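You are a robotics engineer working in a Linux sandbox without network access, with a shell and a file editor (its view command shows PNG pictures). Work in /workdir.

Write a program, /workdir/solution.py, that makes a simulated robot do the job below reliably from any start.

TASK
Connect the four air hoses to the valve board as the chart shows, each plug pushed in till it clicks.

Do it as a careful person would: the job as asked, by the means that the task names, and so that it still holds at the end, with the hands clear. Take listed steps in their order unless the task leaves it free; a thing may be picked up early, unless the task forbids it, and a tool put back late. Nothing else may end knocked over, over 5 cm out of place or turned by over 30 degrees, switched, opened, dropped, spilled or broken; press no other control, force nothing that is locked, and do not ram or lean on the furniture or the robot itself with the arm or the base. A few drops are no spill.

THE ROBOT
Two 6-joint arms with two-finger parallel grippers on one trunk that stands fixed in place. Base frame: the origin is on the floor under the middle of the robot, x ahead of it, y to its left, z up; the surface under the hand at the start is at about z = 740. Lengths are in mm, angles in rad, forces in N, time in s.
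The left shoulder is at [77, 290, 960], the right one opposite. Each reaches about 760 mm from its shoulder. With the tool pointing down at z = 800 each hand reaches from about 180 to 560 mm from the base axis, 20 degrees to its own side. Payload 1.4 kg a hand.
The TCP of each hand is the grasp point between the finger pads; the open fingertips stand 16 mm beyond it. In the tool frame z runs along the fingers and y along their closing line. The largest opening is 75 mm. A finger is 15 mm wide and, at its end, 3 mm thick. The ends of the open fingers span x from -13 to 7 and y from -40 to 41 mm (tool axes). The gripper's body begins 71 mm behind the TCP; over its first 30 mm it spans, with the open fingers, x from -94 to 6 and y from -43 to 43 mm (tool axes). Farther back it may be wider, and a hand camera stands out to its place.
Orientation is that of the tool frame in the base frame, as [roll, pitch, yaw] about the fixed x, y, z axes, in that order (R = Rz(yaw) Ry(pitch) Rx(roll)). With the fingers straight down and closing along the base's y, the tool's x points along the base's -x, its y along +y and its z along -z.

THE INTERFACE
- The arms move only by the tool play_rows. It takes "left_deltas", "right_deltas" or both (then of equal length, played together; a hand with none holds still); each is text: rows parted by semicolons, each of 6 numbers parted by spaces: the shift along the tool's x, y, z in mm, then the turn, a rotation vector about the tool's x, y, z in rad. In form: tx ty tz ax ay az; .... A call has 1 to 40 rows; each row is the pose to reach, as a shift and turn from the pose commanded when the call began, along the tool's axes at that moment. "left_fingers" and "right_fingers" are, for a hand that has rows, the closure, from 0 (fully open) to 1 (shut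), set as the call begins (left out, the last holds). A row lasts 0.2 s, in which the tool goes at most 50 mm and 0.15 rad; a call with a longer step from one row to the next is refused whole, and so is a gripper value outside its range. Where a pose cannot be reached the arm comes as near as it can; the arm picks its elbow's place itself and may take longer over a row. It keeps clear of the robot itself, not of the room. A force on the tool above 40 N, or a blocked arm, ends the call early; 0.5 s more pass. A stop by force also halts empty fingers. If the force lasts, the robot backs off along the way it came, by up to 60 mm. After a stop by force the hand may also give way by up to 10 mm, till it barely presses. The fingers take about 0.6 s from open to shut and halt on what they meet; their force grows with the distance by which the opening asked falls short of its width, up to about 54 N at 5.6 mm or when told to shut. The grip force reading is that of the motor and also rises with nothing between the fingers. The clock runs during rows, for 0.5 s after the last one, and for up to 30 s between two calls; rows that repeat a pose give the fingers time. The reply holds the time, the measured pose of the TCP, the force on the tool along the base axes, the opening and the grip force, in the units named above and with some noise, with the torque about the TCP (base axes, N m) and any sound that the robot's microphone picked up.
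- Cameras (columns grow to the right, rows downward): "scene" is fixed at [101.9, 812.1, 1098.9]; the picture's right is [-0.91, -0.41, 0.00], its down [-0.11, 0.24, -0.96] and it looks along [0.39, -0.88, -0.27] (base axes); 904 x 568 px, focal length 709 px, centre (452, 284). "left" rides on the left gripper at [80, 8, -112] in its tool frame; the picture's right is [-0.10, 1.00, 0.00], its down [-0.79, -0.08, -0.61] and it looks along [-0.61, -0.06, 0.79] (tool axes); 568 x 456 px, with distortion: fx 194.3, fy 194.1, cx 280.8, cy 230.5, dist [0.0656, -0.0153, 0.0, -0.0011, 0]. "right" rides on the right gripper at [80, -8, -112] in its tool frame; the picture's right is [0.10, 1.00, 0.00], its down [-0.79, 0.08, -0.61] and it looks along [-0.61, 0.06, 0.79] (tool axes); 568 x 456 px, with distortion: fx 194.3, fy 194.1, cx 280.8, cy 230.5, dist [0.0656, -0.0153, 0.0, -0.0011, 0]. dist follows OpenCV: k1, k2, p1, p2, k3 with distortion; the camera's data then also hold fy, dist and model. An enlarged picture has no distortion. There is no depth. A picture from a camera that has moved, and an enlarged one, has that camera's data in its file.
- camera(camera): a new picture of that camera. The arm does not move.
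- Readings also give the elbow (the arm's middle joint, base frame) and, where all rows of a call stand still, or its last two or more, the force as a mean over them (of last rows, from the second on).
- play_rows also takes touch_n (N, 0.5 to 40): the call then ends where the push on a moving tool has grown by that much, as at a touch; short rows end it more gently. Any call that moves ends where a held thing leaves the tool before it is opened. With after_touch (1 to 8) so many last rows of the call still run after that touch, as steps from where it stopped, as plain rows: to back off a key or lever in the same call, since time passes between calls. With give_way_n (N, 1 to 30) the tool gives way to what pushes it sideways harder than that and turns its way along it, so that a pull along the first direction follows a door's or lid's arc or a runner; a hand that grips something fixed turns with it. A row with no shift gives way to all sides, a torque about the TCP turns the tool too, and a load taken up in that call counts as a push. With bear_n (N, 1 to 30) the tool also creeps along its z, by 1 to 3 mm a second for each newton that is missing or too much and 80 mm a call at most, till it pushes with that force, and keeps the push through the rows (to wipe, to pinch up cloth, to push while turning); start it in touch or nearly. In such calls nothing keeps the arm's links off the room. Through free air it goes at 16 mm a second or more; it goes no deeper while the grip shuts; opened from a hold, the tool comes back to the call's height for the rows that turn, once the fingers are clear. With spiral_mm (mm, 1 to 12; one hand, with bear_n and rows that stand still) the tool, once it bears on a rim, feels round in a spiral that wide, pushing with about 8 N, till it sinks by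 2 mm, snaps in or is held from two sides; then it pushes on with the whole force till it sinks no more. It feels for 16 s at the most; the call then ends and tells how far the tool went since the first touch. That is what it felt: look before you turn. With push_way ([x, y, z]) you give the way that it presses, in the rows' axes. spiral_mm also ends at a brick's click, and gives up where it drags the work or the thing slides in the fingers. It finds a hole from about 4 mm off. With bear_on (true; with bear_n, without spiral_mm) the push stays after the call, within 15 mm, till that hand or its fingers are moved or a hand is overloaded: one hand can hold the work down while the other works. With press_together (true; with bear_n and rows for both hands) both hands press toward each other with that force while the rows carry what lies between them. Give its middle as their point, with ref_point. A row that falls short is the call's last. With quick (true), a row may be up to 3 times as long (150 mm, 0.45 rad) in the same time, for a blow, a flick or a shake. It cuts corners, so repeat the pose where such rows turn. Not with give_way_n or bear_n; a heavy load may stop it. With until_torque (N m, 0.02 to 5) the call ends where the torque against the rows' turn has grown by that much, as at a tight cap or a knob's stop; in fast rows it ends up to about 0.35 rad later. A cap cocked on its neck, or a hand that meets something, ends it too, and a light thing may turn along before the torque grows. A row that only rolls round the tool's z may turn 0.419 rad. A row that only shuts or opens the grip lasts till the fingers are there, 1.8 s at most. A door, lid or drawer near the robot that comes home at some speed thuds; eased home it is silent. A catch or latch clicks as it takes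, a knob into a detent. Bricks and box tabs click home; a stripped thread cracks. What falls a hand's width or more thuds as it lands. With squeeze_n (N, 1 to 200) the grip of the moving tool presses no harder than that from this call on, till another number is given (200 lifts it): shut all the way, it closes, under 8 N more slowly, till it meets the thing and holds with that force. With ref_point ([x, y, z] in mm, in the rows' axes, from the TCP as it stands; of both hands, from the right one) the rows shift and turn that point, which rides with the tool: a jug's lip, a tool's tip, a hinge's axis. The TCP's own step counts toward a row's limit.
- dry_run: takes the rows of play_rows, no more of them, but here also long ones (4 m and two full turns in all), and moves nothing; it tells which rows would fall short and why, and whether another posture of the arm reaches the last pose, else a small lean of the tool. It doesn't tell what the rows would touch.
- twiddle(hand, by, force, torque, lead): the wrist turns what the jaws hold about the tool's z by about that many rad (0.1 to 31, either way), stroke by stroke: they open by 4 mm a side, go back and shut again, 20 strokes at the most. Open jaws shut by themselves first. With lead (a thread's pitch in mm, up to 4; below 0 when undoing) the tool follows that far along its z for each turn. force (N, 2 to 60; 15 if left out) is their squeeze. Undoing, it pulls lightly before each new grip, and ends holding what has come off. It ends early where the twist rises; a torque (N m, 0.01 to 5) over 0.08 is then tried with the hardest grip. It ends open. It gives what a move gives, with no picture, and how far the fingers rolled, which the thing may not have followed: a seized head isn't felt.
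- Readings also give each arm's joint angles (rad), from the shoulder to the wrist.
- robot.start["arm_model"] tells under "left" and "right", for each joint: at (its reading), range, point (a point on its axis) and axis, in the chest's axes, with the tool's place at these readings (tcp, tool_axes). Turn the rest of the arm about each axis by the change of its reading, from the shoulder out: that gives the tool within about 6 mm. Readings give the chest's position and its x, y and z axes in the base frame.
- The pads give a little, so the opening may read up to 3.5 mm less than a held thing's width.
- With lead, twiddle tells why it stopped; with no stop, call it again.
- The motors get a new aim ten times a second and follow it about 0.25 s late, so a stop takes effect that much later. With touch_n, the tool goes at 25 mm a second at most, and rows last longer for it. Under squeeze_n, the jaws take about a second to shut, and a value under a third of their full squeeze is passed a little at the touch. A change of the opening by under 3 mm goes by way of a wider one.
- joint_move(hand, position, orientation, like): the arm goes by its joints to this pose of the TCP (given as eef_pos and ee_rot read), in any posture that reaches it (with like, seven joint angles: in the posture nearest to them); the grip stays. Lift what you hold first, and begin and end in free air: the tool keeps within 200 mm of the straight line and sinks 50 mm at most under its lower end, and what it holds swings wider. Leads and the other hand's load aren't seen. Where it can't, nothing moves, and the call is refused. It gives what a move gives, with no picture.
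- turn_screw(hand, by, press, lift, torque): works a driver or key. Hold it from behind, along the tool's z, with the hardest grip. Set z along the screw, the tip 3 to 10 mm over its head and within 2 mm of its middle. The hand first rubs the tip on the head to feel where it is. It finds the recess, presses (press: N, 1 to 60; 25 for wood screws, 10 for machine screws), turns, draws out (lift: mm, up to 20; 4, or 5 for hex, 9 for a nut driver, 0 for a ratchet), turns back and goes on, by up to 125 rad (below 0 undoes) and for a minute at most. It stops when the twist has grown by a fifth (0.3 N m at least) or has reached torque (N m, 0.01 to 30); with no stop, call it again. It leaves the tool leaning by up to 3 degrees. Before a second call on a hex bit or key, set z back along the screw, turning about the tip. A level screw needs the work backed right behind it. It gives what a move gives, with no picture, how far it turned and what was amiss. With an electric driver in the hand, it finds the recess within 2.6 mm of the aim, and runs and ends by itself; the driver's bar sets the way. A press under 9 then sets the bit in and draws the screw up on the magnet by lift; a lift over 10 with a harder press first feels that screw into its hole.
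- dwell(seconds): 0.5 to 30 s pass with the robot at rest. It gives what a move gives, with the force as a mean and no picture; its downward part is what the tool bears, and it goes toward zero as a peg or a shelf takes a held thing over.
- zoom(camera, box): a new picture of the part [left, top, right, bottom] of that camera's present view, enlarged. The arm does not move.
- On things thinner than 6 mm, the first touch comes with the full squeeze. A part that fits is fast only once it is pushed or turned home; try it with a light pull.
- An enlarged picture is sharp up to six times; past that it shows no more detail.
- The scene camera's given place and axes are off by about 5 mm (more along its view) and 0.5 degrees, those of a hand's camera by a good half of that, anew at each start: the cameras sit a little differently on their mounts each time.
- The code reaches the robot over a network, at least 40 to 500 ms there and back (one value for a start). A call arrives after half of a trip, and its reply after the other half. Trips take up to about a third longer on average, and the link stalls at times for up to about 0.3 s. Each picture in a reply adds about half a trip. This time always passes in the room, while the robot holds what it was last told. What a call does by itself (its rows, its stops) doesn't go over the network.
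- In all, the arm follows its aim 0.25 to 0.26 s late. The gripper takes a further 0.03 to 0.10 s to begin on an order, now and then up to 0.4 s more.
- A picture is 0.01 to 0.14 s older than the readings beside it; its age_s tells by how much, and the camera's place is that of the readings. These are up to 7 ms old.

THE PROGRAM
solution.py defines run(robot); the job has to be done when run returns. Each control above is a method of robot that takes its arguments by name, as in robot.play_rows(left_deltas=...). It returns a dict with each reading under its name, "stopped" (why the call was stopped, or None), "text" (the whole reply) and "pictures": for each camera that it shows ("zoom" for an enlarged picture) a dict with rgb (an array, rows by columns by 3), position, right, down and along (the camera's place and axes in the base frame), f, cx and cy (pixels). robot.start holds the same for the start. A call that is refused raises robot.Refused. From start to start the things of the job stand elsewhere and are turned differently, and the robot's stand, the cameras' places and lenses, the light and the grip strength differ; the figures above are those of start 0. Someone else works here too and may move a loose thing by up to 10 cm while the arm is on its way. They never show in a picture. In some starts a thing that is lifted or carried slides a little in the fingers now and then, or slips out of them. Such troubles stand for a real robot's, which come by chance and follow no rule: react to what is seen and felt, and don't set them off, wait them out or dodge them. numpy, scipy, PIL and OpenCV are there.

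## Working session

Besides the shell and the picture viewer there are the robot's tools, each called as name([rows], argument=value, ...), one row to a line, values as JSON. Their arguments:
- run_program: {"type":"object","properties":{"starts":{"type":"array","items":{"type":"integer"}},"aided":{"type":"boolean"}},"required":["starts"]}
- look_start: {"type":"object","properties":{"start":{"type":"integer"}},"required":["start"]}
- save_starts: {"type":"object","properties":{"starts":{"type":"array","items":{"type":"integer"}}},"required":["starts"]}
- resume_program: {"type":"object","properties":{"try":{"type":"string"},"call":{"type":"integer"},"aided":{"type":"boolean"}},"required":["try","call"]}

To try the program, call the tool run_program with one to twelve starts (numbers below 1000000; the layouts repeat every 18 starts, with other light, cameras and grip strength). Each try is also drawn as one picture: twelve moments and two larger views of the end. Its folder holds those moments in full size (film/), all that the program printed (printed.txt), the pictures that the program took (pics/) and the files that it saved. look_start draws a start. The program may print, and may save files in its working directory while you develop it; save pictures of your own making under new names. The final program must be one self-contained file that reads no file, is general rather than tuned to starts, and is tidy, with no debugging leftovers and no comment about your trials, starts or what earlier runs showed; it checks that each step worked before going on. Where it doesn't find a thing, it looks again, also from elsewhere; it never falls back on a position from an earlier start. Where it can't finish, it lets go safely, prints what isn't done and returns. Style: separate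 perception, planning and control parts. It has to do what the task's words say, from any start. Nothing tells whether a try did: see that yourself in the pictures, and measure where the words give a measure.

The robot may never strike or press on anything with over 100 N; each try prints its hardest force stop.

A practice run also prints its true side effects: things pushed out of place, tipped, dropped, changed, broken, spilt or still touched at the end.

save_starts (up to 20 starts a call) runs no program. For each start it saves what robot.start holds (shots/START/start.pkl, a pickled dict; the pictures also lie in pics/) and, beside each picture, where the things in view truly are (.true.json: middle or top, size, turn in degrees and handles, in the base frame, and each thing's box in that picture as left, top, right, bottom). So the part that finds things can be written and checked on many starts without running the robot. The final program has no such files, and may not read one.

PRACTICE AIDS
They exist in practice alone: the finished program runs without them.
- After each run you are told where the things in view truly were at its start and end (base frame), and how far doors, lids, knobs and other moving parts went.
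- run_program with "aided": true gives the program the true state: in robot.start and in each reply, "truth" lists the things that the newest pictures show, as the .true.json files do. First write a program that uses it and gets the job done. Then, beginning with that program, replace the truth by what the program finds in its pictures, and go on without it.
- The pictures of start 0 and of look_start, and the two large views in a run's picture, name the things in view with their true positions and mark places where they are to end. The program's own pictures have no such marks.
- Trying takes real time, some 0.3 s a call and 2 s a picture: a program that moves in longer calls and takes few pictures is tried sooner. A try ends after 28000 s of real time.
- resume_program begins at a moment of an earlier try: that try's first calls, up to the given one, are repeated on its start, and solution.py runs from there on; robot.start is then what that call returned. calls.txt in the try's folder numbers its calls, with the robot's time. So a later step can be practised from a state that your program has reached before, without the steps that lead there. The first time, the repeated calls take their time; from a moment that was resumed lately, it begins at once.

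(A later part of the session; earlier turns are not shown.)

```bash
cd /workdir/dev; cat g_plan.py h_arm.py
```

```text
# ======================================================================================================
# Planning
# ======================================================================================================
@dataclass
class Grip:
    """A way to take a lying plug: the tool's pose in the plug's level frame, and the way in."""
    lean: float
    roll: float
    skew: float
    gap: float
    tool: Pose
    up: np.ndarray
    cost: float

    @property
    def turned_back(self):
        return abs(self.skew) > np.pi / 2


def make_grip(lean, roll, skew):
    """Angles in degrees: fingers leaning along the plug, tipped to its side, and askew to it (shutting turns it)."""
    askew = abs((skew + 90) % 180 - 90)
    cost = ((lean - 37) / 10) ** 2 * (abs(skew) < 90) + (roll / 15) ** 2 + (askew / 17) ** 2
    lean, roll, skew, askew = np.radians([lean, roll, skew, askew])
    gap = 2 * HEX_CORNER / np.cos(askew) + 19 * np.tan(askew) + 9.5
    depth = (HEX_FLAT - (gap / 2 + 1) * abs(np.sin(roll))) / np.cos(roll)
    tipped = Pose(np.zeros(3), turn([0, 0, skew]) @ turn([roll, 0, 0]))
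    upright = tool_pose([-2.5, 0, -depth], 0, lean)
    return Grip(lean, roll, skew, gap, tipped @ upright.moved(-upright.R @ FINGER_TIP), tipped.R[:, 2], cost)


LEANS = (36, 30, 42)
PLUGGING_GRIPS = [make_grip(*angles) for angles in
                  itertools.product(LEANS, (0, 8, -8, 16, -16), (0, 8, -8, 16, -16, 24, -24))]
LAYING_GRIPS = [make_grip(*angles) for angles in
                itertools.product((0, 15, 28), (0, 10, -10, 18, -18), (0, 15, -15, 180, 165, -165))]
HOVER = 70.0
WAITING_Y, FREE_Y = 318.0, -42.0  # where a waiting hose's left plug is laid, and the least y for its right one
OUT_OF_TURN = 14.0


def laying_grips(turned_back):
    return [grip for grip in LAYING_GRIPS if grip.turned_back == turned_back]


def hand_points(gap):
    """Points on the outside of the fingers, the gripper's body and the camera, in the tool's frame."""
    z = np.linspace(FINGER_DEPTHS[0], FINGER_DEPTHS[-1], 12)
    front, thickness = (np.interp(z, FINGER_DEPTHS, sizes) for sizes in (FINGER_FRONTS, FINGER_THICKNESS))
    fingers = [np.c_[FINGER_TIP[0] + (front - FINGER_TIP[0]) * share, side * (gap / 2 + 2 + (thickness - 2) * width), z]
               for share, width in ((0, 1), (0.5, 0.7), (1, 0)) for side in (-1, 1)]
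    body = list(itertools.product(np.linspace(-94, 6, 6), (-43, 43), (-74, -101)))
    camera = CAMERA_MIDDLE + CAMERA_HALF * np.array(list(itertools.product((-1, 0, 1), repeat=3)))
    return np.concatenate([*fingers, body, camera])


def fixtures(seated):
    """Boxes, as lowest and highest corner, round the board, what stands beside and behind it, and seated plugs."""
    boxes = [((0, -PLATE_HALF, -50), (70, PLATE_HALF, BLOCK_TOP)), ((10, -92, -50), (70, 92, 102)),
             ((PLATE_FRONT, -PLATE_HALF - 8, -50), (80, PLATE_HALF + 8, PLATE_TOP)),
             ((-190, -700, -50), (0, -298, 28)), ((-5, -700, -50), (200, -250, 55)),
             ((55, -700, -50), (300, 700, 120)), ((85, -700, -50), (300, 700, 300))]
    boxes += [((-40, PORT_Y[port] - 9, PORT_Z - 9), (0, PORT_Y[port] + 9, PORT_Z + 9)) for port in seated]
    return np.array(boxes, float)


def clearance(points, boxes):
    """The least distance from each set of points to the boxes; below zero inside one."""
    beyond = np.maximum(boxes[:, 0] - points[..., None, :], points[..., None, :] - boxes[:, 1])
    distance = np.linalg.norm(np.maximum(beyond, 0), axis=-1) + np.minimum(beyond.max(-1), 0)
    return distance.min((-1, -2))


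def finger_room(grip):
    """Points of the room that the fingers pass on their way down and in, in the plug's level frame."""
    across = np.linspace(HEX_CORNER + 2.5, grip.gap / 2 + 3, 4)
    points = np.array(list(itertools.product((-9, -4, 1, 6, 11), np.r_[across, -across], (-5, 2, 10, 20, 32))), float)
    return points @ turn([0, 0, grip.skew]).T + np.outer(points[:, 2], [*grip.up[:2], 0])


@dataclass
class Step:
    """Take a plug with an arm, and either push it into a port or lay it down at a better place."""
    arm: object
    plug: Plug
    grip: Grip
    cost: float
    port: int = None
    place: Pose = None


@dataclass
class Hose:
    """The loose plugs of one colour, from right to left."""
    colour: str
    plugs: list

    def x_at(self, y):
        """Where the straight line between the plugs runs at `y`."""
        return np.interp(y, *np.array([plug.pose.p[1::-1] for plug in self.plugs]).T)

    def touches(self, other):
        """Whether the two hoses cross or lie against each other."""
        low, high = max(hose.plugs[0].pose.p[1] for hose in (self, other)), min(
            hose.plugs[-1].pose.p[1] for hose in (self, other))
        apart = self.x_at([low, high]) - other.x_at([low, high])
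        return low < high and apart.max() > -6 and apart.min() < 6


class Planner:
    """Chooses the next step from what lies where, what each arm can reach and what has failed so far.

    A finished hose stands out from the board as a loop, under which no plug can be taken.  So the hoses are
    finished one by one, the narrow loops first and from right to left.  Those that have to wait are drawn to the
    left beforehand, which brings one plug between the two sides' loops and the other beside them.
    """

    def __init__(self, arms, chart):
        self.arms, self.chart = arms, chart
        self.seated, self.failures, self.drawn = set(), [], []
        self.middle = {arm.hand: arm.model.solve(tool_pose([-110, 40 * arm.side, 40], 0, 0.5), arm.chain.zero)[0]
                       for arm in arms}
        self.pushers = {(arm.hand, port) for arm in arms for port in range(len(PORT_Y)) if self.can_push(arm, port)}
        self.first = min(COLOURS, key=lambda colour: (np.ptp(self.ports(colour)), PORT_Y[self.ports(colour)[0]]))

    def ports(self, colour):
        return [port for port, wanted in enumerate(self.chart) if wanted == colour]

    def open_ports(self, colour):
        return [port for port in self.ports(colour) if port not in self.seated]

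    def loops(self):
        """The lowest and highest y of each finished hose."""
        return [np.sort(PORT_Y[self.ports(colour)]) for colour in COLOURS if not self.open_ports(colour)]

    # What an arm can do
    def reaches(self, arm, poses, margin=0.05):
        q, miss = arm.model.solve(poses, self.middle[arm.hand], margin)
        camera = (arm.chain.tool(q) @ Pose(CAMERA_MIDDLE, np.eye(3))).p
        return (miss < 1) & (q[..., ELBOW] > 0.5) & ((camera[..., 0] > STAND_FRONT) | (camera[..., 2] > STAND_TOP))

    def can_push(self, arm, port):
        poses = [plug_at_port(port, SEATED_DEPTH + 25) @ make_grip(lean, 0, 0).tool for lean in LEANS]
        return PORT_Y[port] * arm.side > -100 and self.reaches(arm, stack(poses)).all()

    def grip_costs(self, arm, plug, grips, table=None):
        """What speaks against each grip: awkward angles, a narrow pass by the board, and things under the fingers."""
        level = plug.pose.levelled()
        tools = level @ stack([grip.tool for grip in grips])
        ups = np.array([grip.up for grip in grips]) @ level.R.T
        hands = np.array([tools[i](hand_points(grip.gap)) for i, grip in enumerate(grips)])
        room = np.min([clearance(hands + height * ups[:, None], fixtures(self.seated)) for height in (0, 18, 36)], 0)
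        costs = np.array([grip.cost for grip in grips]) + (np.clip(8 - room, 0, None) / 4) ** 2
        usable = np.flatnonzero(room > 0)
        for height, margin in ((0, 0.05), (HOVER, 0.035)):
            if len(usable):
                usable = usable[self.reaches(arm, tools.moved(height * ups)[usable], margin)]
        if table is not None and len(usable):
            points = level(np.array([finger_room(grips[i]) for i in usable]))
            blocked = table.cluttered(points, plug).reshape(points.shape[:2])
            for other in table.plugs:
                if np.linalg.norm(other.pose.p - plug.pose.p) > 12:
                    blocked |= np.linalg.norm(points - other.pose([18, 0, 0]), axis=-1) < 11
            costs[usable] += 2.5 * np.sqrt(blocked.sum(1) / 4)
        return np.where(np.isin(np.arange(len(grips)), usable), costs, np.inf)

    def best_grip(self, arm, plug, grips, table=None):
        costs = self.grip_costs(arm, plug, grips, table)
        for hand, colour, place, grip in self.failures:
            if (hand, colour) == (arm.hand, plug.colour) and np.linalg.norm(place - plug.pose.p) < 40:
                costs += [1.0 + (other is grip) for other in grips]
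        return grips[costs.argmin()], costs.min()

    # Plugging in
    def first_end_cost(self, plug, port, hose):
        """What speaks against beginning a hose with this plug and port: mostly, where its other plug will get to."""
        if len(hose.plugs) < 2:
            return 4.0
        from_left = plug is hose.plugs[-1]
        way = hose.plugs[0 if from_left else -1].pose.p - port_point(port)
        span = np.hypot(*way[:2])
        x, y, _ = port_point(port) + way * min(HOSE_SPAN / span, 1)
        covered = any(low - 45 < y < high + 45 and x > -LOOP_REACH - 20 for low, high in self.loops())
        crossed = from_left != (port == self.ports(hose.colour)[0])
        return max(HOSE_SLACK - span, 0) / 25 + 6.0 * covered + 2.5 * crossed + 2.0 * from_left

    def plugging_steps(self, hose, table):
        ports = self.open_ports(hose.colour)
        for plug, arm in itertools.product(hose.plugs, self.arms):
            own = [port for port in ports if (arm.hand, port) in self.pushers]
            if own:
                grip, cost = self.best_grip(arm, plug, PLUGGING_GRIPS, table)
            for port in own:
                outlook = self.first_end_cost(plug, port, hose) if len(ports) > 1 else 0.0
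                yield Step(arm, plug, grip, cost + outlook, port=port)

    def way_to(self, port, plug):
        """Poses that take a lifted plug before its port, and its hose round the tips of loops that it lies under."""
        y, way = plug.p[1], [plug.moved([min(-70 - plug.p[0], 0), 0, 0])]
        anchors = [PORT_Y[other] for other in self.ports(self.chart[port]) if other in self.seated]
        passed = [loop for loop in self.loops() for anchor in anchors
                  if all((leg - y) * (leg - end) < 0 for leg in loop for end in (anchor, PORT_Y[port]))]
        if passed:
            side, legs = np.sign(y - PORT_Y[port]), np.ravel(passed)
            near, far = legs[np.argmax(legs * side)], legs[np.argmin(legs * side)]
            way += [flat_pose(-LOOP_REACH, near + 20 * side, 80, 0.55 * side),
                    flat_pose(-LOOP_REACH, far - 70 * side, 90, 0.2 * side)]
        return way + [plug_at_port(port, -45).moved([0, 0, 30])]

    # Moving a plug to a better place
    def laying_steps(self, plug, places, drawbacks, table):
        for arm, turned_back in itertools.product(self.arms, (False, True)):
            grip, cost = self.best_grip(arm, plug, laying_grips(turned_back), table)
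            if np.isfinite(cost) and len(drawbacks):
                tools = places @ make_grip(np.degrees(grip.lean), 0, 180 * turned_back).tool
                total = np.where(self.reaches(arm, tools), drawbacks, np.inf)
                yield Step(arm, plug, grip, cost + total.min(), place=places[total.argmin()])

    def handy_places(self, plug, table):
        """Places from which a plug could be taken to its port with ease, and what speaks against each."""
        ports = self.open_ports(plug.colour)
        places = stack([flat_pose(x, y, HEX_FLAT, plug.pose.heading + swing) for x, y, swing in itertools.product(
            (-80, -110, -140, -170), np.arange(-240, 281, 40), np.radians(np.arange(-75, 76, 25)))])
        plain = places @ make_grip(35, 0, 0).tool
        handy = np.any([self.reaches(arm, plain, 0.3) for arm in self.arms
                        if any((arm.hand, port) in self.pushers for port in ports)], 0)
        for port in self.seated:
            if self.chart[port] == plug.colour:
                handy &= np.linalg.norm(places.p - port_point(port), axis=1) < HOSE_SPAN
        places = places[handy]
        around = np.array(list(itertools.product(np.arange(-14, 30, 4), np.arange(-20, 21, 4), (-5, 10))), float)
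        points = np.array([places[i](around) for i in range(len(places.p))]).reshape(-1, len(around), 3)
        clutter = table.cluttered(points, plug).reshape(points.shape[:2]).sum(1) if len(points) else 0
        shift, swing = places.p - plug.pose.p, np.abs(wrap(places.heading - plug.pose.heading))
        backward = np.clip(-shift @ plug.pose.R[:, 0], 0, None)
        return places, 8.0 + np.sqrt(clutter / 4) + np.linalg.norm(shift, axis=1) / 120 + backward / 150 + 0.7 * swing

    def waiting_places(self, hose, others):
        """Places far to the left for a hose's left plug, and what speaks against each: mostly, hoses close by."""
        heads, rows = np.arange(-190.0, -59.0, 5.0), np.array([WAITING_Y - HOSE_LENGTH, 150.0, WAITING_Y])
        own = hose.x_at(rows[0])
        lines = heads[:, None] + np.outer(own - heads, [0.6, 0.25, 0.0])
        drawbacks = np.abs(heads - own) / 100
        for other in others:
            side = np.sign(own - other.x_at(rows[0]))
            drawbacks += (np.clip(45 - side * (lines - other.x_at(rows)), 0, 60) ** 2).mean(1) / 500
        return stack([flat_pose(x, WAITING_Y, HEX_FLAT, np.pi / 2) for x in heads]), drawbacks - drawbacks.min()

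    def drawing_steps(self, hoses, table):
        """Steps that draw a waiting hose to the left; they are urgent where it is in the way of the first hose."""
        first = [hose for hose in hoses if hose.colour == self.first]
        begun = any(len(self.open_ports(hose.colour)) == 1 for hose in hoses)
        for hose in hoses:
            if (hose.colour == self.first or len(hose.plugs) < 2 or hose.plugs[0].pose.p[1] > FREE_Y
                    or hose.plugs[1].pose.p[1] > WAITING_Y - 25 or self.drawn.count(hose.colour) > 2):
                continue
            places, drawbacks = self.waiting_places(hose, [other for other in hoses if other is not hose])
            delay = 8.0 if begun else 2.0 if first and not hose.touches(first[0]) else -6.0
            yield from self.laying_steps(hose.plugs[1], places, drawbacks + delay, table)

    # The choice
    def hoses(self, table):
        """The unfinished hoses in the order in which they are to be connected."""
        def turn_to_come(hose):
            ports = self.ports(hose.colour)
            narrow = np.ptp(ports) == 1
            return len(self.open_ports(hose.colour)), not narrow, PORT_Y[ports[0]] if narrow else -hose.x_at(FREE_Y)

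        plugs = sorted(table.plugs, key=lambda plug: plug.pose.p[1])
        hoses = [Hose(colour, [plug for plug in plugs if plug.colour == colour]) for colour in COLOURS]
        return sorted((hose for hose in hoses if hose.plugs), key=turn_to_come)

    def next_step(self, table):
        hoses = self.hoses(table)
        best = cheapest(self.drawing_steps(hoses, table))
        for rank, hose in enumerate(hoses):
            if best is not None and best.cost < OUT_OF_TURN * rank:
                break
            steps = list(self.plugging_steps(hose, table))
            if all(step.cost > 8.5 for step in steps):
                steps += [step for plug in hose.plugs
                          for step in self.laying_steps(plug, *self.handy_places(plug, table), table)]
            best = cheapest([best, *(replace(step, cost=step.cost + OUT_OF_TURN * rank) for step in steps)])
        return best


def cheapest(steps):
    return min((step for step in steps if step is not None and np.isfinite(step.cost)), key=lambda step: step.cost,
               default=None)


# ======================================================================================================
# Control: one arm
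# ======================================================================================================
SHAKE = np.array([1.9, -1.7, 1.5, -1.3, 1.1, -0.9, 0.7, -0.5, 0, 0])
MOST_BIAS = np.array([0.03, 0.03, 0.03, 0.1, 0.1, 0.1])


class Setback(Exception):
    """A step went wrong; the job goes on from a new look at the table."""


def require(condition, trouble):
    if not condition:
        raise Setback(trouble)


class Link:
    """The robot's controls, keeping the newest readings and counting the clicks that were heard."""

    def __init__(self, robot):
        self.robot, self.readings, self.clicks = robot, robot.start, 0

    def call(self, control, **arguments):
        try:
            reply = getattr(self.robot, control)(**arguments)
        except self.robot.Refused as refusal:
            raise Setback(f"the robot refused {control} ({refusal})") from refusal
        heard = " ".join(line for line in reply["text"].splitlines() if line.startswith("heard"))
        self.clicks += "snap" in heard or "click" in heard
        if "left_eef_pos" in reply:
            self.readings = reply
        return reply


class Arm:
    """Moves one arm to true poses in the board's frame, making up for its soft joints and their friction."""

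    def __init__(self, link, hand):
        start = link.robot.start
        self.link, self.hand, self.side = link, hand, 1 if hand == "left" else -1
        self.chain = Chain(start, hand)
        self.lens = start["pictures"][hand]
        self.model = Calibration(self.chain, read_pose(start, hand).inverse() @ camera_pose(self.lens))
        self.aim, self.aim_is_sure, self.bias, self.tint = None, False, np.zeros(6), None

    def reading(self, name):
        return self.link.readings[f"{self.hand}_{name}"]

    def posture(self, tool=None):
        """The joint readings, made finer by the tool's pose, which is given to more digits."""
        tool = tool or read_pose(self.link.readings, self.hand)
        return self.chain.solve(tool, np.array(self.reading("joint angles"))[JOINTS])[0]

    @property
    def tool(self):
        return self.model.tool(self.posture())

    @property
    def holds_plug(self):
        return 11.5 < self.reading("finger_gap") < 17.8

    def look(self, point, zoom):
        """An enlarged picture about `point`, placed by the calibration, and the posture it was taken in."""
        size = np.array(self.lens["rgb"].shape[1::-1])
        x, y, depth = self.model.camera(self.posture()).inverse()(point)
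        flat = np.array([x, y]) / max(depth, 1.0)
        radial = min(flat @ flat, 2.5)
        bulge = 1 + np.dot(self.lens["dist"][:2], [radial, radial ** 2]) if "dist" in self.lens else 1
        half = size / zoom / 2
        middle = np.clip(flat * bulge * self.lens["f"] + [self.lens["cx"], self.lens["cy"]], half, size - half)
        box = [int(round(edge)) for edge in (*(middle - half), *(middle + half))]
        picture = self.link.call("zoom", camera=self.hand, box=box)["pictures"]["zoom"]
        q = self.posture(camera_pose(picture) @ self.model.mount.inverse())
        return View(picture["rgb"], self.model.camera(q), picture["f"], np.array([picture["cx"], picture["cy"]])), q

    def sight(self, point, zoom):
        view = self.look(point, zoom)[0]
        return Sight(view, Colours(view.rgb, self.tint))

    def take_aim(self):
        """Make the motors' aim known by setting it to where the arm is."""
        aim = np.clip(self.posture(), *(self.chain.limits.T + [[0.02], [-0.02]]))
        pose = self.chain.tool(aim)
        self.aim, self.aim_is_sure = aim, False
        with contextlib.suppress(Setback):
            self.link.call("joint_move", hand=self.hand, position=pose.p.tolist(),
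                           orientation=Rotation.from_matrix(pose.R).as_euler("xyz").tolist(),
                           like=np.insert(aim, 2, 0).tolist())
            self.aim_is_sure = True

    def play(self, aims, gap=None):
        """Lead the motors through these joint aims, a row each; False if the robot ended the call early."""
        if self.aim is None:
            self.take_aim()
        path = [self.aim]
        for aim in np.clip(aims, *(self.chain.limits.T + [[0.005], [-0.005]])):
            step = self.chain.tool(path[-1]).step_to(self.chain.tool(aim))
            parts = int(max(np.linalg.norm(step[:3]) / 44, np.linalg.norm(step[3:]) / 0.135)) + 1
            path += list(np.linspace(path[-1], aim, parts + 1)[1:])
        fingers = {} if gap is None else {self.hand + "_fingers": 1 - gap / FULL_GAP}
        for first in range(1, len(path), 40):
            part = np.array(path[first:first + 40])
            rows = self.chain.tool(self.aim).inverse() @ self.chain.tool(part)
            text = "; ".join(" ".join(f"{value:.5f}" for value in row) for row in np.c_[rows.p, turn_of(rows.R)])
            reply = self.link.call("play_rows", **{self.hand + "_deltas": text}, **fingers)
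            self.aim = part[-1]
            if reply["stopped"] or "out of reach" in reply["text"]:
                self.aim = None
                return False
        return True

    def set_gap(self, gap):
        if self.aim is None:
            self.take_aim()
        return self.play([self.aim] * 6, gap)

    def leading(self, postures):
        """Aims for these postures, each leading by as much as friction holds its joint back."""
        before = self.posture()
        lag = self.chain.friction(postures[-1])
        lead = np.zeros(6) if self.aim is None else np.clip(self.aim - self.bias - before, *lag)
        aims = []
        for change, posture in zip(np.diff([before, *postures], axis=0), postures):
            lead = np.clip(lead + 14 * change, *lag)
            aims.append(posture + lead + self.bias)
        return np.array(aims)

    def move(self, *poses, step=35.0, gap=None):
        """Go along straight lines through `poses`; False if they are out of reach or the robot stopped."""
        q = self.posture()
        here, postures = self.model.tool(q), []
        for pose in poses:
            way = here.step_to(pose)
            parts = int(max(np.linalg.norm(way[:3]), 290 * np.linalg.norm(way[3:])) / step) + 1
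            for share in np.arange(1, parts + 1) / parts:
                q, miss = self.model.solve(here.changed(way * share), q)
                if miss > 30:
                    return False
                postures.append(q)
            here = pose
        return self.play(self.leading(postures + postures[-1:] * 2), gap)

    def travel(self, pose, height=115.0, **options):
        """Go to `pose` by way of a height at which the fingers pass over everything."""
        ends = [end.moved([0, 0, height - end.p[2]]) for end in (self.tool, pose) if end.p[2] < height - 5]
        return self.move(*ends, pose, **options)

    def steady(self, pose, point, within, gap=None):
        """Shake the joints free of their friction about `pose`, and make up for the load that holds them off it.

        That goes on till `point` of the tool is no farther off than `within`, or three times.
        """
        q = self.model.solve(pose, self.posture())[0]
        low, high = self.chain.friction(q)
        for _ in range(3):
            if not self.play(q + self.bias + (low + high) / 2 + np.outer(SHAKE, (high - low) / 2), gap):
                return False
            self.bias = np.clip(self.bias + 0.9 * (q - self.posture()), -MOST_BIAS, MOST_BIAS)
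            if np.linalg.norm(pose(point) - self.tool(point)) < within:
                break
        return True

    def relax(self):
        """Stop pushing or pulling at whatever the fingers hold."""
        self.bias = np.zeros(6)
        self.play([self.posture()])

    def push_lead(self, q, point):
        """By how much the aims have to lead for a point of the tool to push towards the board with one newton."""
        return self.chain.jacobian(q, point)[:3].T @ self.model.board().R[:, 0] / STIFFNESS

    def press(self, pose, point, forces):
        """Hold `pose` while a point of the tool pushes towards the board with one force after the other."""
        q = self.model.solve(pose, self.posture())[0]
        return self.play(q + self.bias + np.outer(forces, self.push_lead(q, point)))

    def rub(self, poses, point, force, sway):
        """Go through `poses`, pushing towards the board and swaying the wrist from side to side."""
        postures = self.model.solve(stack(poses), self.posture())[0]
        forces = force * np.minimum(np.arange(1, len(poses) + 1) / 2, 1)
        aims = self.leading(postures) + np.outer(forces, self.push_lead(postures[0], point))
        aims[:, WRIST_YAW] += sway * np.resize([0, 1, 0, -1], len(poses))
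        return self.play(aims)
```

```bash
cd /workdir/dev; cat i_ins.py i_job.py z_dbg.py z_res.py tr.py ld.py show.py lay.py
```

```text
# ======================================================================================================
# Control: a plug into its port
# ======================================================================================================
HELD_SPREAD, SLID_SPREAD = (3.0, 2.5, 3.0, 0.5, 0.12, 0.06), (6.0, 2.5, 5.0, 0.5, 0.25, 0.06)
SLID_STARTS = [(x, 0, z, roll, pitch, 0) for x, z in ((0, 0), (0, -3), (0, 3), (-5, 0), (5, 0))
               for roll in (0, 0.35, -0.35) for pitch in (0, -0.2)]
# The heights, about the port's, at which the pin is rubbed over the face to find the mouth.
TOUCH_HEIGHT = 4.5
SWEEPS = (np.linspace(TOUCH_HEIGHT, -3.5, 13), np.r_[-5, -6.5, np.linspace(-7, 8, 23)], np.linspace(8, -6, 21))
RUB_FORCE, RUB_SWAY, ENTRY_FORCE, PUSH_FORCES = 4.0, 0.065, 13.0, (24.0, 28.0, 32.0, 32.0)
ENTERED_DEPTH, LATCH_TRAVEL = 2.6, 4.3


def upright_tool(plug, held):
    """The tool's pose that puts the held plug on the axis of `plug`, with the fingers closing level."""
    side = plug.R.T @ (plug @ held.inverse()).R[:, 1]
    return plug @ Pose(np.zeros(3), turn([-np.arctan(side[2] / side[1]), 0, 0])) @ held.inverse()


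class Insertion:
    """Lines a held plug up by sight, finds the port's mouth by touch and pushes the plug home.

    `held` is the plug's pose in the tool's frame, and `offset` is where sight and touch have found the mouth to
    be, from where the calibration has it.
    """

    def __init__(self, arm, port, colour, held):
        self.arm, self.port, self.colour = arm, port, colour
        self.held = self.taken = held
        self.offset, self.clicks = np.zeros(3), arm.link.clicks

    @property
    def pin(self):
        return self.held(PIN_TIP)

    @property
    def tip(self):
        """The pin's tip, from the middle of the mouth."""
        return self.arm.tool(self.pin) - port_point(self.port) - self.offset

    @property
    def clicked(self):
        return self.arm.link.clicks > self.clicks

    def tool_at(self, depth, across=0.0, height=0.0):
        return upright_tool(plug_at_port(self.port, depth).moved(self.offset + [0, across, height]), self.held)

    def finger_room(self):
        return clearance(self.tool_at(SEATED_DEPTH)(hand_points(2 * HEX_CORNER)), fixtures(()))

    def check(self, moved):
        require(self.arm.holds_plug, f"the {self.colour} plug slipped out")
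        require(moved, f"the {self.colour} plug's way to {PORT_NAMES[self.port]} is barred")

    def look(self):
        """See how the plug sits in the fingers and where the mouth is."""
        sight = self.arm.sight(self.arm.tool(self.held([20, 0, 3])), 5.0)
        in_hand = Sight(sight.view.seen_from(self.arm.model.seat()), sight.colours)
        plug = refit_plug(in_hand, self.colour, self.taken, HELD_SPREAD, crease_reach=np.inf)
        if plug.quality < 0.66:
            slid = refit_plug(in_hand, self.colour, self.taken, SLID_SPREAD, SLID_STARTS)
            if slid.quality > plug.quality + 0.04:
                plug, self.taken = slid, slid.pose
        DBG('held', plug, self.held)
        require(plug.quality > 0.45, f"the {self.colour} plug sits badly in the fingers")
        mouth = locate_port(sight.view, self.port)
        DBG('mouth', mouth if mouth is None else mouth - port_point(self.port))
        if mouth is not None and np.linalg.norm(mouth - port_point(self.port)) < 5.5:
            self.offset[1:] = (mouth - port_point(self.port))[1:]
        moved = np.linalg.norm(plug.pose(PIN_TIP) - self.pin)
        self.held = plug.pose
        return moved

    def line_up(self, height):
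        """Bring the pin's tip to rest on the face, `height` above the mouth, and take the face's depth from that."""
        for _ in range(3):
            pose = self.tool_at(-13, 0, 3)
            self.check(self.arm.move(pose, step=7.0) and self.arm.steady(pose, self.pin, 3.0))
            if self.look() < 9:
                break
        pose = self.tool_at(-6, 0, height)
        self.check(self.arm.move(pose, step=5.0) and self.arm.steady(pose, self.pin, 2.5))
        DBG('tip', self, 'steady')
        for _ in range(3):
            self.check(self.arm.rub([self.tool_at(2, 0, height)] * 4, self.pin, RUB_FORCE, 0.0))
            DBG('tip', self, 'touch')
            depth = self.tip[0]
            self.offset[0] += depth
            if depth < 6:
                break
        DBG('room', self.finger_room(), self.offset)
        require(self.finger_room() > 1, f"the {self.colour} plug has slid too far into the fingers")

    def shove(self, force, lean=0.0):
        """Push along the plug for a moment, and ease off again."""
        _, across, height = self.tip
        pose = self.tool_at(4 + 0.4 * force, across, height)
        pivot = Pose(pose(self.held.p), np.eye(3))
        pose = pivot @ Pose(np.zeros(3), turn([0, -lean, 0])) @ pivot.inverse() @ pose
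        pushed = self.arm.press(pose, self.pin, [force, force, force, 3.0, 3.0])
        DBG('tip', self, f'shove {force}')
        return pushed

    def seek(self):
        """Rub the pin over the face till it sinks into the mouth; True if it did."""
        for sweep in SWEEPS:
            self.check(self.arm.rub([self.tool_at(1, 0, height) for height in sweep], self.pin, RUB_FORCE, RUB_SWAY))
            DBG('tip', self, 'rub')
            self.shove(ENTRY_FORCE)
            if self.clicked or self.tip[0] > ENTERED_DEPTH:
                return True
            self.check(True)
        return False

    def push_home(self):
        """Push, harder each time, till the plug has clicked and gone all the way."""
        start = self.tip[0]
        for count, force in enumerate(PUSH_FORCES):
            if self.clicked and (self.tip[0] > start + LATCH_TRAVEL or count == len(PUSH_FORCES) - 1):
                break
            self.shove(force, 0.07 * min(count, 2) * (self.finger_room() < 8))
            if not self.arm.holds_plug:
                break

    def run(self):
        for attempt in range(5):
            self.check(self.arm.move(self.tool_at(-26, 0, 3), step=10.0))
            require(self.tip[0] < -8, f"the {self.colour} plug is stuck at {PORT_NAMES[self.port]}")
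            self.line_up(TOUCH_HEIGHT + 2 * (attempt % 2))
            if self.seek():
                self.push_home()
            if self.clicked:
                return
        raise Setback(f"the {self.colour} plug doesn't click into {PORT_NAMES[self.port]}")


# ======================================================================================================
# Control: the job
# ======================================================================================================
# Poses for the left hand (the right one mirrors them): x, y, z of the TCP, heading and lean in degrees.
PARKED = (-200, 390, 240, 0, 0)
BOARD_LOOKS = ((-135, 20, 190, 0, 25), (-135, 20, 190, 0, 45), (-145, 180, 160, -25, 35), (-135, -100, 160, 25, 35),
               (-75, 120, 120, 0, 35), (-75, -60, 120, 0, 35), (-125, -50, 130, 45, 35), (-175, 100, 250, 0, 0),
               (-125, 50, 130, -60, 35))
CHART_LOOKS = ((-125, 20, 290, 0, 52), (-125, 120, 290, 0, 52), (-125, 120, 230, 35, 45), (-125, -20, 230, -45, 45))
TABLE_LOOKS = {"left": ((-190, 170, 240, 0, 0), (-110, 250, 200, 0, 0), (-200, 130, 170, 0, 5)),
               "right": ((-110, 170, 230, 0, 0), (-190, 250, 200, 0, 0), (-120, 130, 170, 0, -5))}


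def posed(arm, x, y, z, heading, lean):
    return tool_pose([x, y * arm.side, z], np.radians(heading) * arm.side, np.radians(lean))


class Job:
    def __init__(self, robot):
        self.link = Link(robot)
        self.arms = [Arm(self.link, hand) for hand in HANDS]
        self.planner = None

    def park(self, arm):
        for _ in range(3):
            if arm.travel(posed(arm, *PARKED)):
                break
        if not arm.aim_is_sure:
            arm.take_aim()

    # Getting one's bearings
    def calibrate(self, arm):
        """Look at the board from many postures to learn where the arm and its camera truly are."""
        for shift in (0, 40, -40):
            for x, y, *rest in BOARD_LOOKS:
                known = len(arm.model.sightings)
                pose = posed(arm, x, y + shift, *rest) if known else posed(arm, x - 40, y + shift, 220, *rest[1:])
                if not arm.travel(pose, gap=0):
                    continue
                eye = arm.model.camera(arm.posture()).p
                ahead = eye[1] - 0.5 * eye[0] * np.tan(pose.heading)
                view, q = arm.look([-20, np.clip(ahead, -120, 120), 40], 1.7 if known else 1.4)
                fix = (track_board(view) if known > 3 else None) or find_board(view)
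                if fix is not None:
                    arm.model.learn(q, fix)
                    if arm.tint is None:
                        arm.tint = table_tint(fix.view)
            if len(arm.model.sightings) >= 7:
                return
        raise Setback(f"the {arm.hand} hand's camera doesn't find the valve board")

    def find_chart(self, arm):
        for look in CHART_LOOKS:
            arm.travel(posed(arm, *look), gap=0)
            for y, zoom in ((0, 2.3), (70, 2.8), (-70, 2.8)):
                sight = arm.sight([190, y, 150], zoom)
                chart = read_chart(sight.view, sight.colours)
                if chart is not None:
                    return chart
        return None

    def prepare(self):
        chart = None
        for arm in self.arms:
            self.park(arm)
        for arm in self.arms:
            self.calibrate(arm)
            chart = chart or self.find_chart(arm)
            self.park(arm)
        require(chart, "the chart can't be read")
        self.planner = Planner(self.arms, chart)
        print("Chart:", ", ".join(f"{name} {colour}" for name, colour in zip(PORT_NAMES, chart)))

    def survey(self, first_round=0):
        """Look at the table from above with both hands, and again from elsewhere while a plug is missing."""
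        table = Table([])
        for look in range(first_round, first_round + 3):
            for arm in self.arms:
                arm.travel(posed(arm, *TABLE_LOOKS[arm.hand][look % 3]), gap=0)
            for arm, y in itertools.product(self.arms, (200, -130)):
                table.sights.append(arm.sight([-115, y * arm.side, 0], 2.3))
            wanted = {colour: len(self.planner.open_ports(colour)) for colour in COLOURS}
            table.plugs = [plug for colour, count in wanted.items() if count
                           for plug in find_plugs(table.sights, colour, self.planner.seated, count)]
            if len(table.plugs) == sum(wanted.values()):
                break
        return table

    # Handling a plug
    def look_at_plug(self, arm, plug, zoom):
        """The plug as a close picture shows it, and that picture."""
        sight = arm.sight(plug.pose.p, zoom)
        seen = refit_plug(sight, plug.colour, plug.pose.levelled(), (6.0, 6.0, 4.0, 0.3, 0.15, 0.3))
        if seen.quality < 0.7:
            near = lying_plugs(sight.view, sight.colours, plug.colour, plug.pose.p[:2] - 45, plug.pose.p[:2] + 45,
                               (6.0, 6.0, 5.0, 0.3, 0.15, 0.4))
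            seen = max([seen, *near], key=lambda other: other.quality)
        require(seen.quality > 0.45, f"the {plug.colour} plug isn't where it was")
        return seen, sight

    def pick(self, step, table):
        """Take the step's plug and lift it; returns its pose in the tool's frame."""
        arm, plug, grip = step.arm, step.plug, step.grip
        grips = PLUGGING_GRIPS if step.place is None else laying_grips(grip.turned_back)

        def above(height):
            level = plug.pose.levelled()
            return (level @ grip.tool).moved(level.R @ grip.up * height)

        require(arm.travel(above(HOVER), gap=48), "the way to the plug is barred")
        plug, sight = self.look_at_plug(arm, plug, 3.2)
        require(np.linalg.norm(plug.pose.p - step.plug.pose.p) < 25, f"the {plug.colour} plug has moved")
        grip, cost = self.planner.best_grip(arm, plug, grips, Table(table.sights + [sight], table.plugs))
        require(np.isfinite(cost), f"the {plug.colour} plug can't be taken as it lies")
        step.grip = grip
        require(arm.move(above(26), step=20.0, gap=grip.gap + 6), "the way to the plug is barred")
        plug = self.look_at_plug(arm, plug, 4.0)[0]
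        DBG('pick', arm, plug, grip, cost)
        require(arm.steady(above(18), FINGER_TIP, 2.5, grip.gap), "the way to the plug is barred")
        sink = 3.5 + max(plug.pose.p[2] - HEX_FLAT - 1.5, 0)
        require(arm.move(above(-sink), step=4.0), "the fingers don't get down to the plug")
        DBG('down', arm, above(0))
        arm.set_gap(0)
        DBG('shut', arm, above(0))
        require(arm.holds_plug, f"the fingers missed the {plug.colour} plug")
        upright = make_grip(np.degrees(grip.lean), 0, 180 * grip.turned_back).tool.inverse()
        held = Pose((arm.tool.inverse()(plug.pose.p)) * [1, 0, 1], upright.R @ turn([-grip.roll, 0, 0]))
        back = plug.pose.levelled().R[:, 0] * (-12.0 if step.place is None else 0.0)
        lifted = arm.move(above(22).moved(back), above(HOVER - 15).moved(back), step=12.0)
        require(lifted and arm.holds_plug, f"the {plug.colour} plug slipped out")
        return held

    def let_go(self, arm):
        """Open the fingers a little and draw them up and back, clear of what they held."""
        arm.relax()
        arm.set_gap(max(arm.reading("finger_gap") + 10, 27))
        tool = arm.tool
        back = min(-45 - tool.p[0], 0)
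        arm.move(tool.moved([0.3 * back, 0, 25]), tool.moved([back, 0, max(115 - tool.p[2], 25)]), step=15.0)

    def plug_in(self, step, held):
        arm, colour = step.arm, step.plug.colour
        way = [upright_tool(plug, held) for plug in self.planner.way_to(step.port, (arm.tool @ held).levelled())]
        require(arm.move(*way, step=22.0), f"the {colour} plug's way to the board is barred")
        require(arm.holds_plug, f"the {colour} plug slipped out")
        Insertion(arm, step.port, colour, held).run()
        self.planner.seated.add(step.port)
        self.let_go(arm)

    def lay_down(self, step, held):
        arm, colour = step.arm, step.plug.colour
        tool = upright_tool(step.place, held)
        self.planner.drawn.append(colour)
        require(arm.move(tool.moved([0, 0, 35]), step=20.0), f"the {colour} plug's way is barred")
        require(arm.holds_plug, f"the {colour} plug slipped out")
        arm.move(tool.moved([0, 0, 15]), tool.moved([0, 0, -1]), step=10.0)
        self.let_go(arm)

    def set_aside(self, arm):
        """Put down whatever the fingers still hold, on the table before the board."""
        if arm.reading("finger_gap") > 2 and arm.reading("gripper_force") > 10:
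            tool = arm.tool
            lowest = (tool.R @ FINGER_TIP)[2]
            if tool.p[2] + lowest > 12:
                back = tool.moved([min(-50 - tool.p[0], 0), 0, 0])
                aside = back.moved([min(-100 - back.p[0], 0), 0, 0])
                arm.move(back, aside, aside.moved([0, 0, 1 - lowest - aside.p[2]]), step=12.0)
        self.let_go(arm)

    def take_step(self, step, table):
        self.park(self.arms[1 - self.arms.index(step.arm)])
        try:
            held = self.pick(step, table)
            if step.place is None:
                self.plug_in(step, held)
                print(f"The {step.plug.colour} hose has clicked into {PORT_NAMES[step.port]}.")
            else:
                self.lay_down(step, held)
                print(f"A {step.plug.colour} plug has been laid within better reach.")
        except Setback as setback:
            print(f"Setback: {setback}.")
            self.planner.failures.append((step.arm.hand, step.plug.colour, step.plug.pose.p, step.grip))
            self.set_aside(step.arm)
        self.park(step.arm)

    def connect_all(self):
        idle = 0
        for _ in range(36):
            if len(self.planner.seated) == len(PORT_Y) or idle == 2:
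                return
            table = self.survey(idle)
            step = self.planner.next_step(table)
            DBG('plan', table, step)
            idle = idle + 1 if step is None else 0
            if step is not None:
                self.take_step(step, table)

    def finish(self):
        for arm in self.arms:
            self.park(arm)
        left = [name for port, name in enumerate(PORT_NAMES) if self.planner is None or port not in self.planner.seated]
        print("Not done: no plug has clicked into " + ", ".join(left) if left else "All four hoses are connected.")


def run(robot):
    job = Job(robot)
    try:
        job.prepare()
        job.connect_all()
    except Setback as setback:
        print(f"Stopping: {setback}.")
    job.finish()


import pickle, time
class Recorder:
    def __init__(s, robot):
        s.robot = robot; s.start = robot.start; s.Refused = robot.Refused; s.log = [('start', {}, robot.start)]; s.notes = []
    def __getattr__(s, name):
        def call(**kw):
            try: r = getattr(s.robot, name)(**kw)
            except s.Refused as e:
                LOG('REFUSED', name, str(e)[:300]); raise
            s.log.append((name, kw, r))
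            extra = [l for l in r['text'].split('\n') if (not l.startswith(('left_', 'right_', 'left j', 'right j', 'chest', 'clock', 'truth', 'stops so')) and name not in ('zoom', 'camera')) or l.startswith('heard')]
            if extra: LOG('  TEXT', ' | '.join(extra)[:300])
            return r
        return call
def LOG(*a):
    print(len(REC.log) - 1, *a, file=LOGF, flush=True)
def DBG(kind, *a):
    d = np.degrees
    if kind == 'plan':
        table, s = a
        LOG('PLUGS', ' '.join(f'{p.colour[0]}({p.pose.p[0]:.0f},{p.pose.p[1]:.0f},{d(p.pose.heading):.0f};{p.quality:.1f})' for p in table.plugs), 'cpu %.0f real %.0f' % (time.process_time(), time.time() - T0))
        if s: LOG('STEP', s.arm.hand, s.plug.colour, s.plug.pose.p.round(), 'port', s.port is not None and PORT_NAMES[s.port], 'place', s.place and (s.place.p.round(), d(s.place.heading).round()), 'grip', d([s.grip.lean, s.grip.roll, s.grip.skew]).round(), 'cost %.1f' % s.cost)
        REC.notes.append((len(REC.log) - 1, 'plan', [(p.colour, p.pose.p, p.pose.R) for p in table.plugs], sorted(JOB.planner.seated), {a.hand: a.model.values for a in JOB.arms}, {a.hand: a.tint for a in JOB.arms}))
    elif kind == 'pick':
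        arm, p, g, c = a; LOG('  pick', p.pose.p, d(turn_of(p.pose.levelled().R.T @ p.pose.R))[:2], 'h %.0f q %.2f' % (d(p.pose.heading), p.quality), 'grip', d([g.lean, g.roll, g.skew]).round(), 'cost %.1f' % c)
    elif kind in ('down', 'shut'):
        arm, pose = a; e = pose.step_to(arm.tool); LOG('  ' + kind, e[:3], d(e[3:]), 'F', arm.reading('contact_force'), 'gap', arm.reading('finger_gap'), arm.reading('gripper_force'))
    elif kind == 'held':
        p, h = a; e = h.inverse() @ p.pose; LOG('  held', p.pose.p, 'change', e.p, d(turn_of(e.R)), 'q %.2f' % p.quality)
        REC.notes.append((len(REC.log) - 1, 'held', p.colour, p.pose.p, p.pose.R, h.p, h.R))
    elif kind == 'tip':
        ins, tag = a; LOG('    tip', tag, ins.tip, 'F', ins.arm.reading('contact_force'))
    else: LOG('  ' + kind, *a)
_run, _init, _print = run, Job.__init__, print
def _jobinit(self, robot):
    global JOB
    JOB = self; _init(self, robot)
Job.__init__ = _jobinit
def print(*a, **k):
    _print(*a, **k)
    if not k: LOG('>>', *a)
def run(robot):
    global REC, LOGF, T0
    np.set_printoptions(precision=1, suppress=True, linewidth=200)
    REC = Recorder(robot); LOGF = open('dbg.txt', 'w'); T0 = time.time()
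    try:
        _run(REC); REC.camera(camera='scene')
    finally:
        pickle.dump(REC.log, open('log.pkl', 'wb')); pickle.dump(REC.notes, open('notes.pkl', 'wb'))


def restore(robot, run, call):
    """job as it was at that call of an earlier try"""
    global JOB
    L = pickle.load(open(f'/workdir/runs/{run}/log.pkl', 'rb')); notes = pickle.load(open(f'/workdir/runs/{run}/notes.pkl', 'rb'))
    now = robot.start; robot.start = L[0][2]; robot.log[0] = L[0]
    job = Job(robot); job.link.readings = now if 'left_eef_pos' in now else [r for _, _, r in L[:call + 1] if 'left_eef_pos' in r][-1]
    plan = [n for n in notes if n[1] == 'plan' and n[0] <= call][-1]
    for arm in job.arms:
        arm.model.values = plan[4][arm.hand]; aim = None
        for n, kw, r in L[:call + 1]:
            if n == 'joint_move' and kw['hand'] == arm.hand: aim = Pose(np.array(kw['position']), Rotation.from_euler('xyz', kw['orientation']).as_matrix())
            if n == 'play_rows' and arm.hand + '_deltas' in kw:
                row = np.array([float(v) for v in kw[arm.hand + '_deltas'].split(';')[-1].split()])
                aim = aim @ Pose(row[:3], turn(row[3:]))
                if r['stopped']: aim = read_pose(r, arm.hand)
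        arm.aim = arm.chain.solve(aim, arm.posture())[0]
    [setattr(a, "tint", plan[5][a.hand]) for a in job.arms]; job.planner = Planner(job.arms, ['red', 'blue', 'blue', 'red', 'yellow', 'green', 'green', 'yellow']); job.planner.seated = set(plan[3])
    helds = [n for n in notes if n[1] == 'held' and n[0] <= call]
    job.held = Pose(helds[-1][3], helds[-1][4]) if helds else None
    return job
def _run(robot): body(robot)
"""dbg.txt with the true place of the plug nearest to the working hand"""
import sys,pickle,numpy as np
run=sys.argv[1]; lo,hi=(int(a) for a in sys.argv[2:4]) if len(sys.argv)>3 else (0,10**9)
L=pickle.load(open(f'/workdir/runs/{run}/log.pkl','rb')); hand='left'; last=L[0][2]
for l in open(f'/workdir/runs/{run}/dbg.txt').read().splitlines():
    w=l.split(); i=int(w[0])
    if w[1]=='STEP': hand=w[2]
    if not lo<=i<=hi: continue
    r=L[i][2]; t=''
    if w[1] in('tip','push','held','down','shut','pick','depth') and 'truth' in r:
        p=np.array([x[2] for x in L[:i+1] if hand+'_eef_pos' in x[2]][-1][hand+'_eef_pos'])
        ps=[o for o in r['truth'] if 'plug' in o['name']]
        if ps: o=min(ps,key=lambda o:np.linalg.norm(o['centre']-p)); t=f"   TRUE {o['centre']} t{o['tilt']}"
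    print(l[:200]+t)
import pickle,sys,time,os
sys.path.insert(0,"/workdir/dev")
for f in ('a_head','b_view','c_board','d_plug','d2_sense','e_arm','g_plan','h_arm','i_ins','i_job','dbg'): exec(open('/workdir/dev/'+f+'.py').read())
from mont import mont
np.set_printoptions(precision=2,suppress=True,linewidth=200)
def load(run): return pickle.load(open(f'/workdir/runs/{run}/log.pkl','rb'))
def toolview(L,i):
    """view with the camera in the nominal tool frame"""
    h=L[i][1]['camera']; st=L[0][2]; p=L[i][2]['pictures']['zoom']
    return View(p['rgb'],read_pose(st,h).inverse()@camera_pose(st['pictures'][h]),p['f'],np.array([p['cx'],p['cy']]))
def replay_views(L,hand,upto=10**9,learn=True):
    """all zooms of a hand with q; learns the calibration from wide ones"""
    st=L[0][2]; ch=Chain(st,hand); cal=Calibration(ch,read_pose(st,hand).inverse()@camera_pose(st['pictures'][hand])); last=st; out={}
    for i,(n,kw,r) in enumerate(L[:upto]):
        if hand+'_eef_pos' in r: last=r
        if n=='zoom' and kw['camera']==hand:
            p=r['pictures']['zoom']; q=ch.solve(camera_pose(p)@cal.mount.inverse(),np.array(last[hand+'_joint angles'])[JOINTS])[0]
            v=View(p['rgb'],cal.camera(q),p['f'],np.array([p['cx'],p['cy']])); fix=None
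            if learn and p['f']<560:
                fix=(track_board(v) if len(cal.sightings)>3 else None) or find_board(v)
                if fix: cal.learn(q,fix)
            out[i]=(v,q,fix)
    return cal,{i:(v.seen_from(cal.camera(q)),q,f) for i,(v,q,f) in out.items()}
def joint_log(L):
    """(call, hand, q before, aim before, aim, q after, rows, stopped)"""
    st=L[0][2]; ch={h:Chain(st,h) for h in HANDS}; aim={h:None for h in HANDS}; last=st; out=[]
    for i,(n,kw,r) in enumerate(L):
        if n=='joint_move': aim[kw['hand']]=Pose(np.array(kw['position']),Rotation.from_euler('xyz',kw['orientation']).as_matrix())
        if n=='play_rows':
            h=[x for x in kw if 'deltas' in x][0].split('_')[0]
            rows=np.array([[float(v) for v in row.split()] for row in kw[h+'_deltas'].split(';')])
            a0=aim[h]; aim[h]=aim[h]@Pose(rows[-1,:3],turn(rows[-1,3:]))
            q0=ch[h].solve(read_pose(last,h),np.array(last[h+'_joint angles'])[JOINTS])[0]; q1=ch[h].solve(read_pose(r,h),np.array(r[h+'_joint angles'])[JOINTS])[0]
            out.append((i,h,q0,ch[h].solve(a0,q0)[0],ch[h].solve(aim[h],q1)[0],q1,len(rows),r['stopped']))
            if r['stopped']: aim[h]=read_pose(r,h)
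        if 'left_eef_pos' in r: last=r
    return ch,out
import sys,pickle,numpy as np
from mont import mont
L=pickle.load(open(f'/workdir/runs/{sys.argv[1]}/log.pkl','rb'))
cols=int(sys.argv[2]); H=int(sys.argv[3]) or None
ids=[int(a) for a in sys.argv[4:]]
if not ids: print([(i,l[1].get('camera')) for i,l in enumerate(L) if l[0] in('zoom','camera')])
ims=[]
for i in ids:
    n,kw,r=L[i]; p=list(r['pictures'].values())[0]['rgb']
    ims.append(p if kw.get('camera')=='scene' else p[::-1,::-1])
if ims: mont('/workdir/tmp/m.png',ims,cols,H)
import pickle,numpy as np,cv2
L=pickle.load(open('/workdir/tmp/layouts.pkl','rb'))
C={'red':(0,0,220),'green':(0,150,0),'blue':(220,80,0),'yellow':(0,190,220)}
PY=[196,144,75,25,-25,-75,-144,-196]; ch=['red','blue','blue','red','yellow','green','green','yellow']
s=0.55
def P(x,y): return (int((370-y)*s),int((40-x)*s))
T=[]
for k in range(18):
    im=np.full((int(290*s),int(700*s),3),245,np.uint8)
    cv2.rectangle(im,P(30,216),P(0,-216),(120,120,120),-1); cv2.line(im,P(-230,370),P(-230,-330),(0,0,0),1); cv2.rectangle(im,P(-2,-303),P(-182,-330),(80,120,160),-1)
    for y,c in zip(PY,ch): cv2.circle(im,P(8,y),4,C[c],-1)
    for c,(a,b) in L[k].items():
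        cv2.line(im,P(*a),P(*b),C[c],1,cv2.LINE_AA)
        for p in (a,b): cv2.circle(im,P(*p),5,C[c],-1)
    cv2.putText(im,str(k),(3,16),0,0.6,(0,0,0),1); cv2.rectangle(im,(0,0),(im.shape[1]-1,im.shape[0]-1),(0,0,0),1); T.append(im)
cv2.imwrite('/workdir/tmp/m.png',np.vstack([np.hstack(T[i:i+3]) for i in range(0,18,3)]))
```

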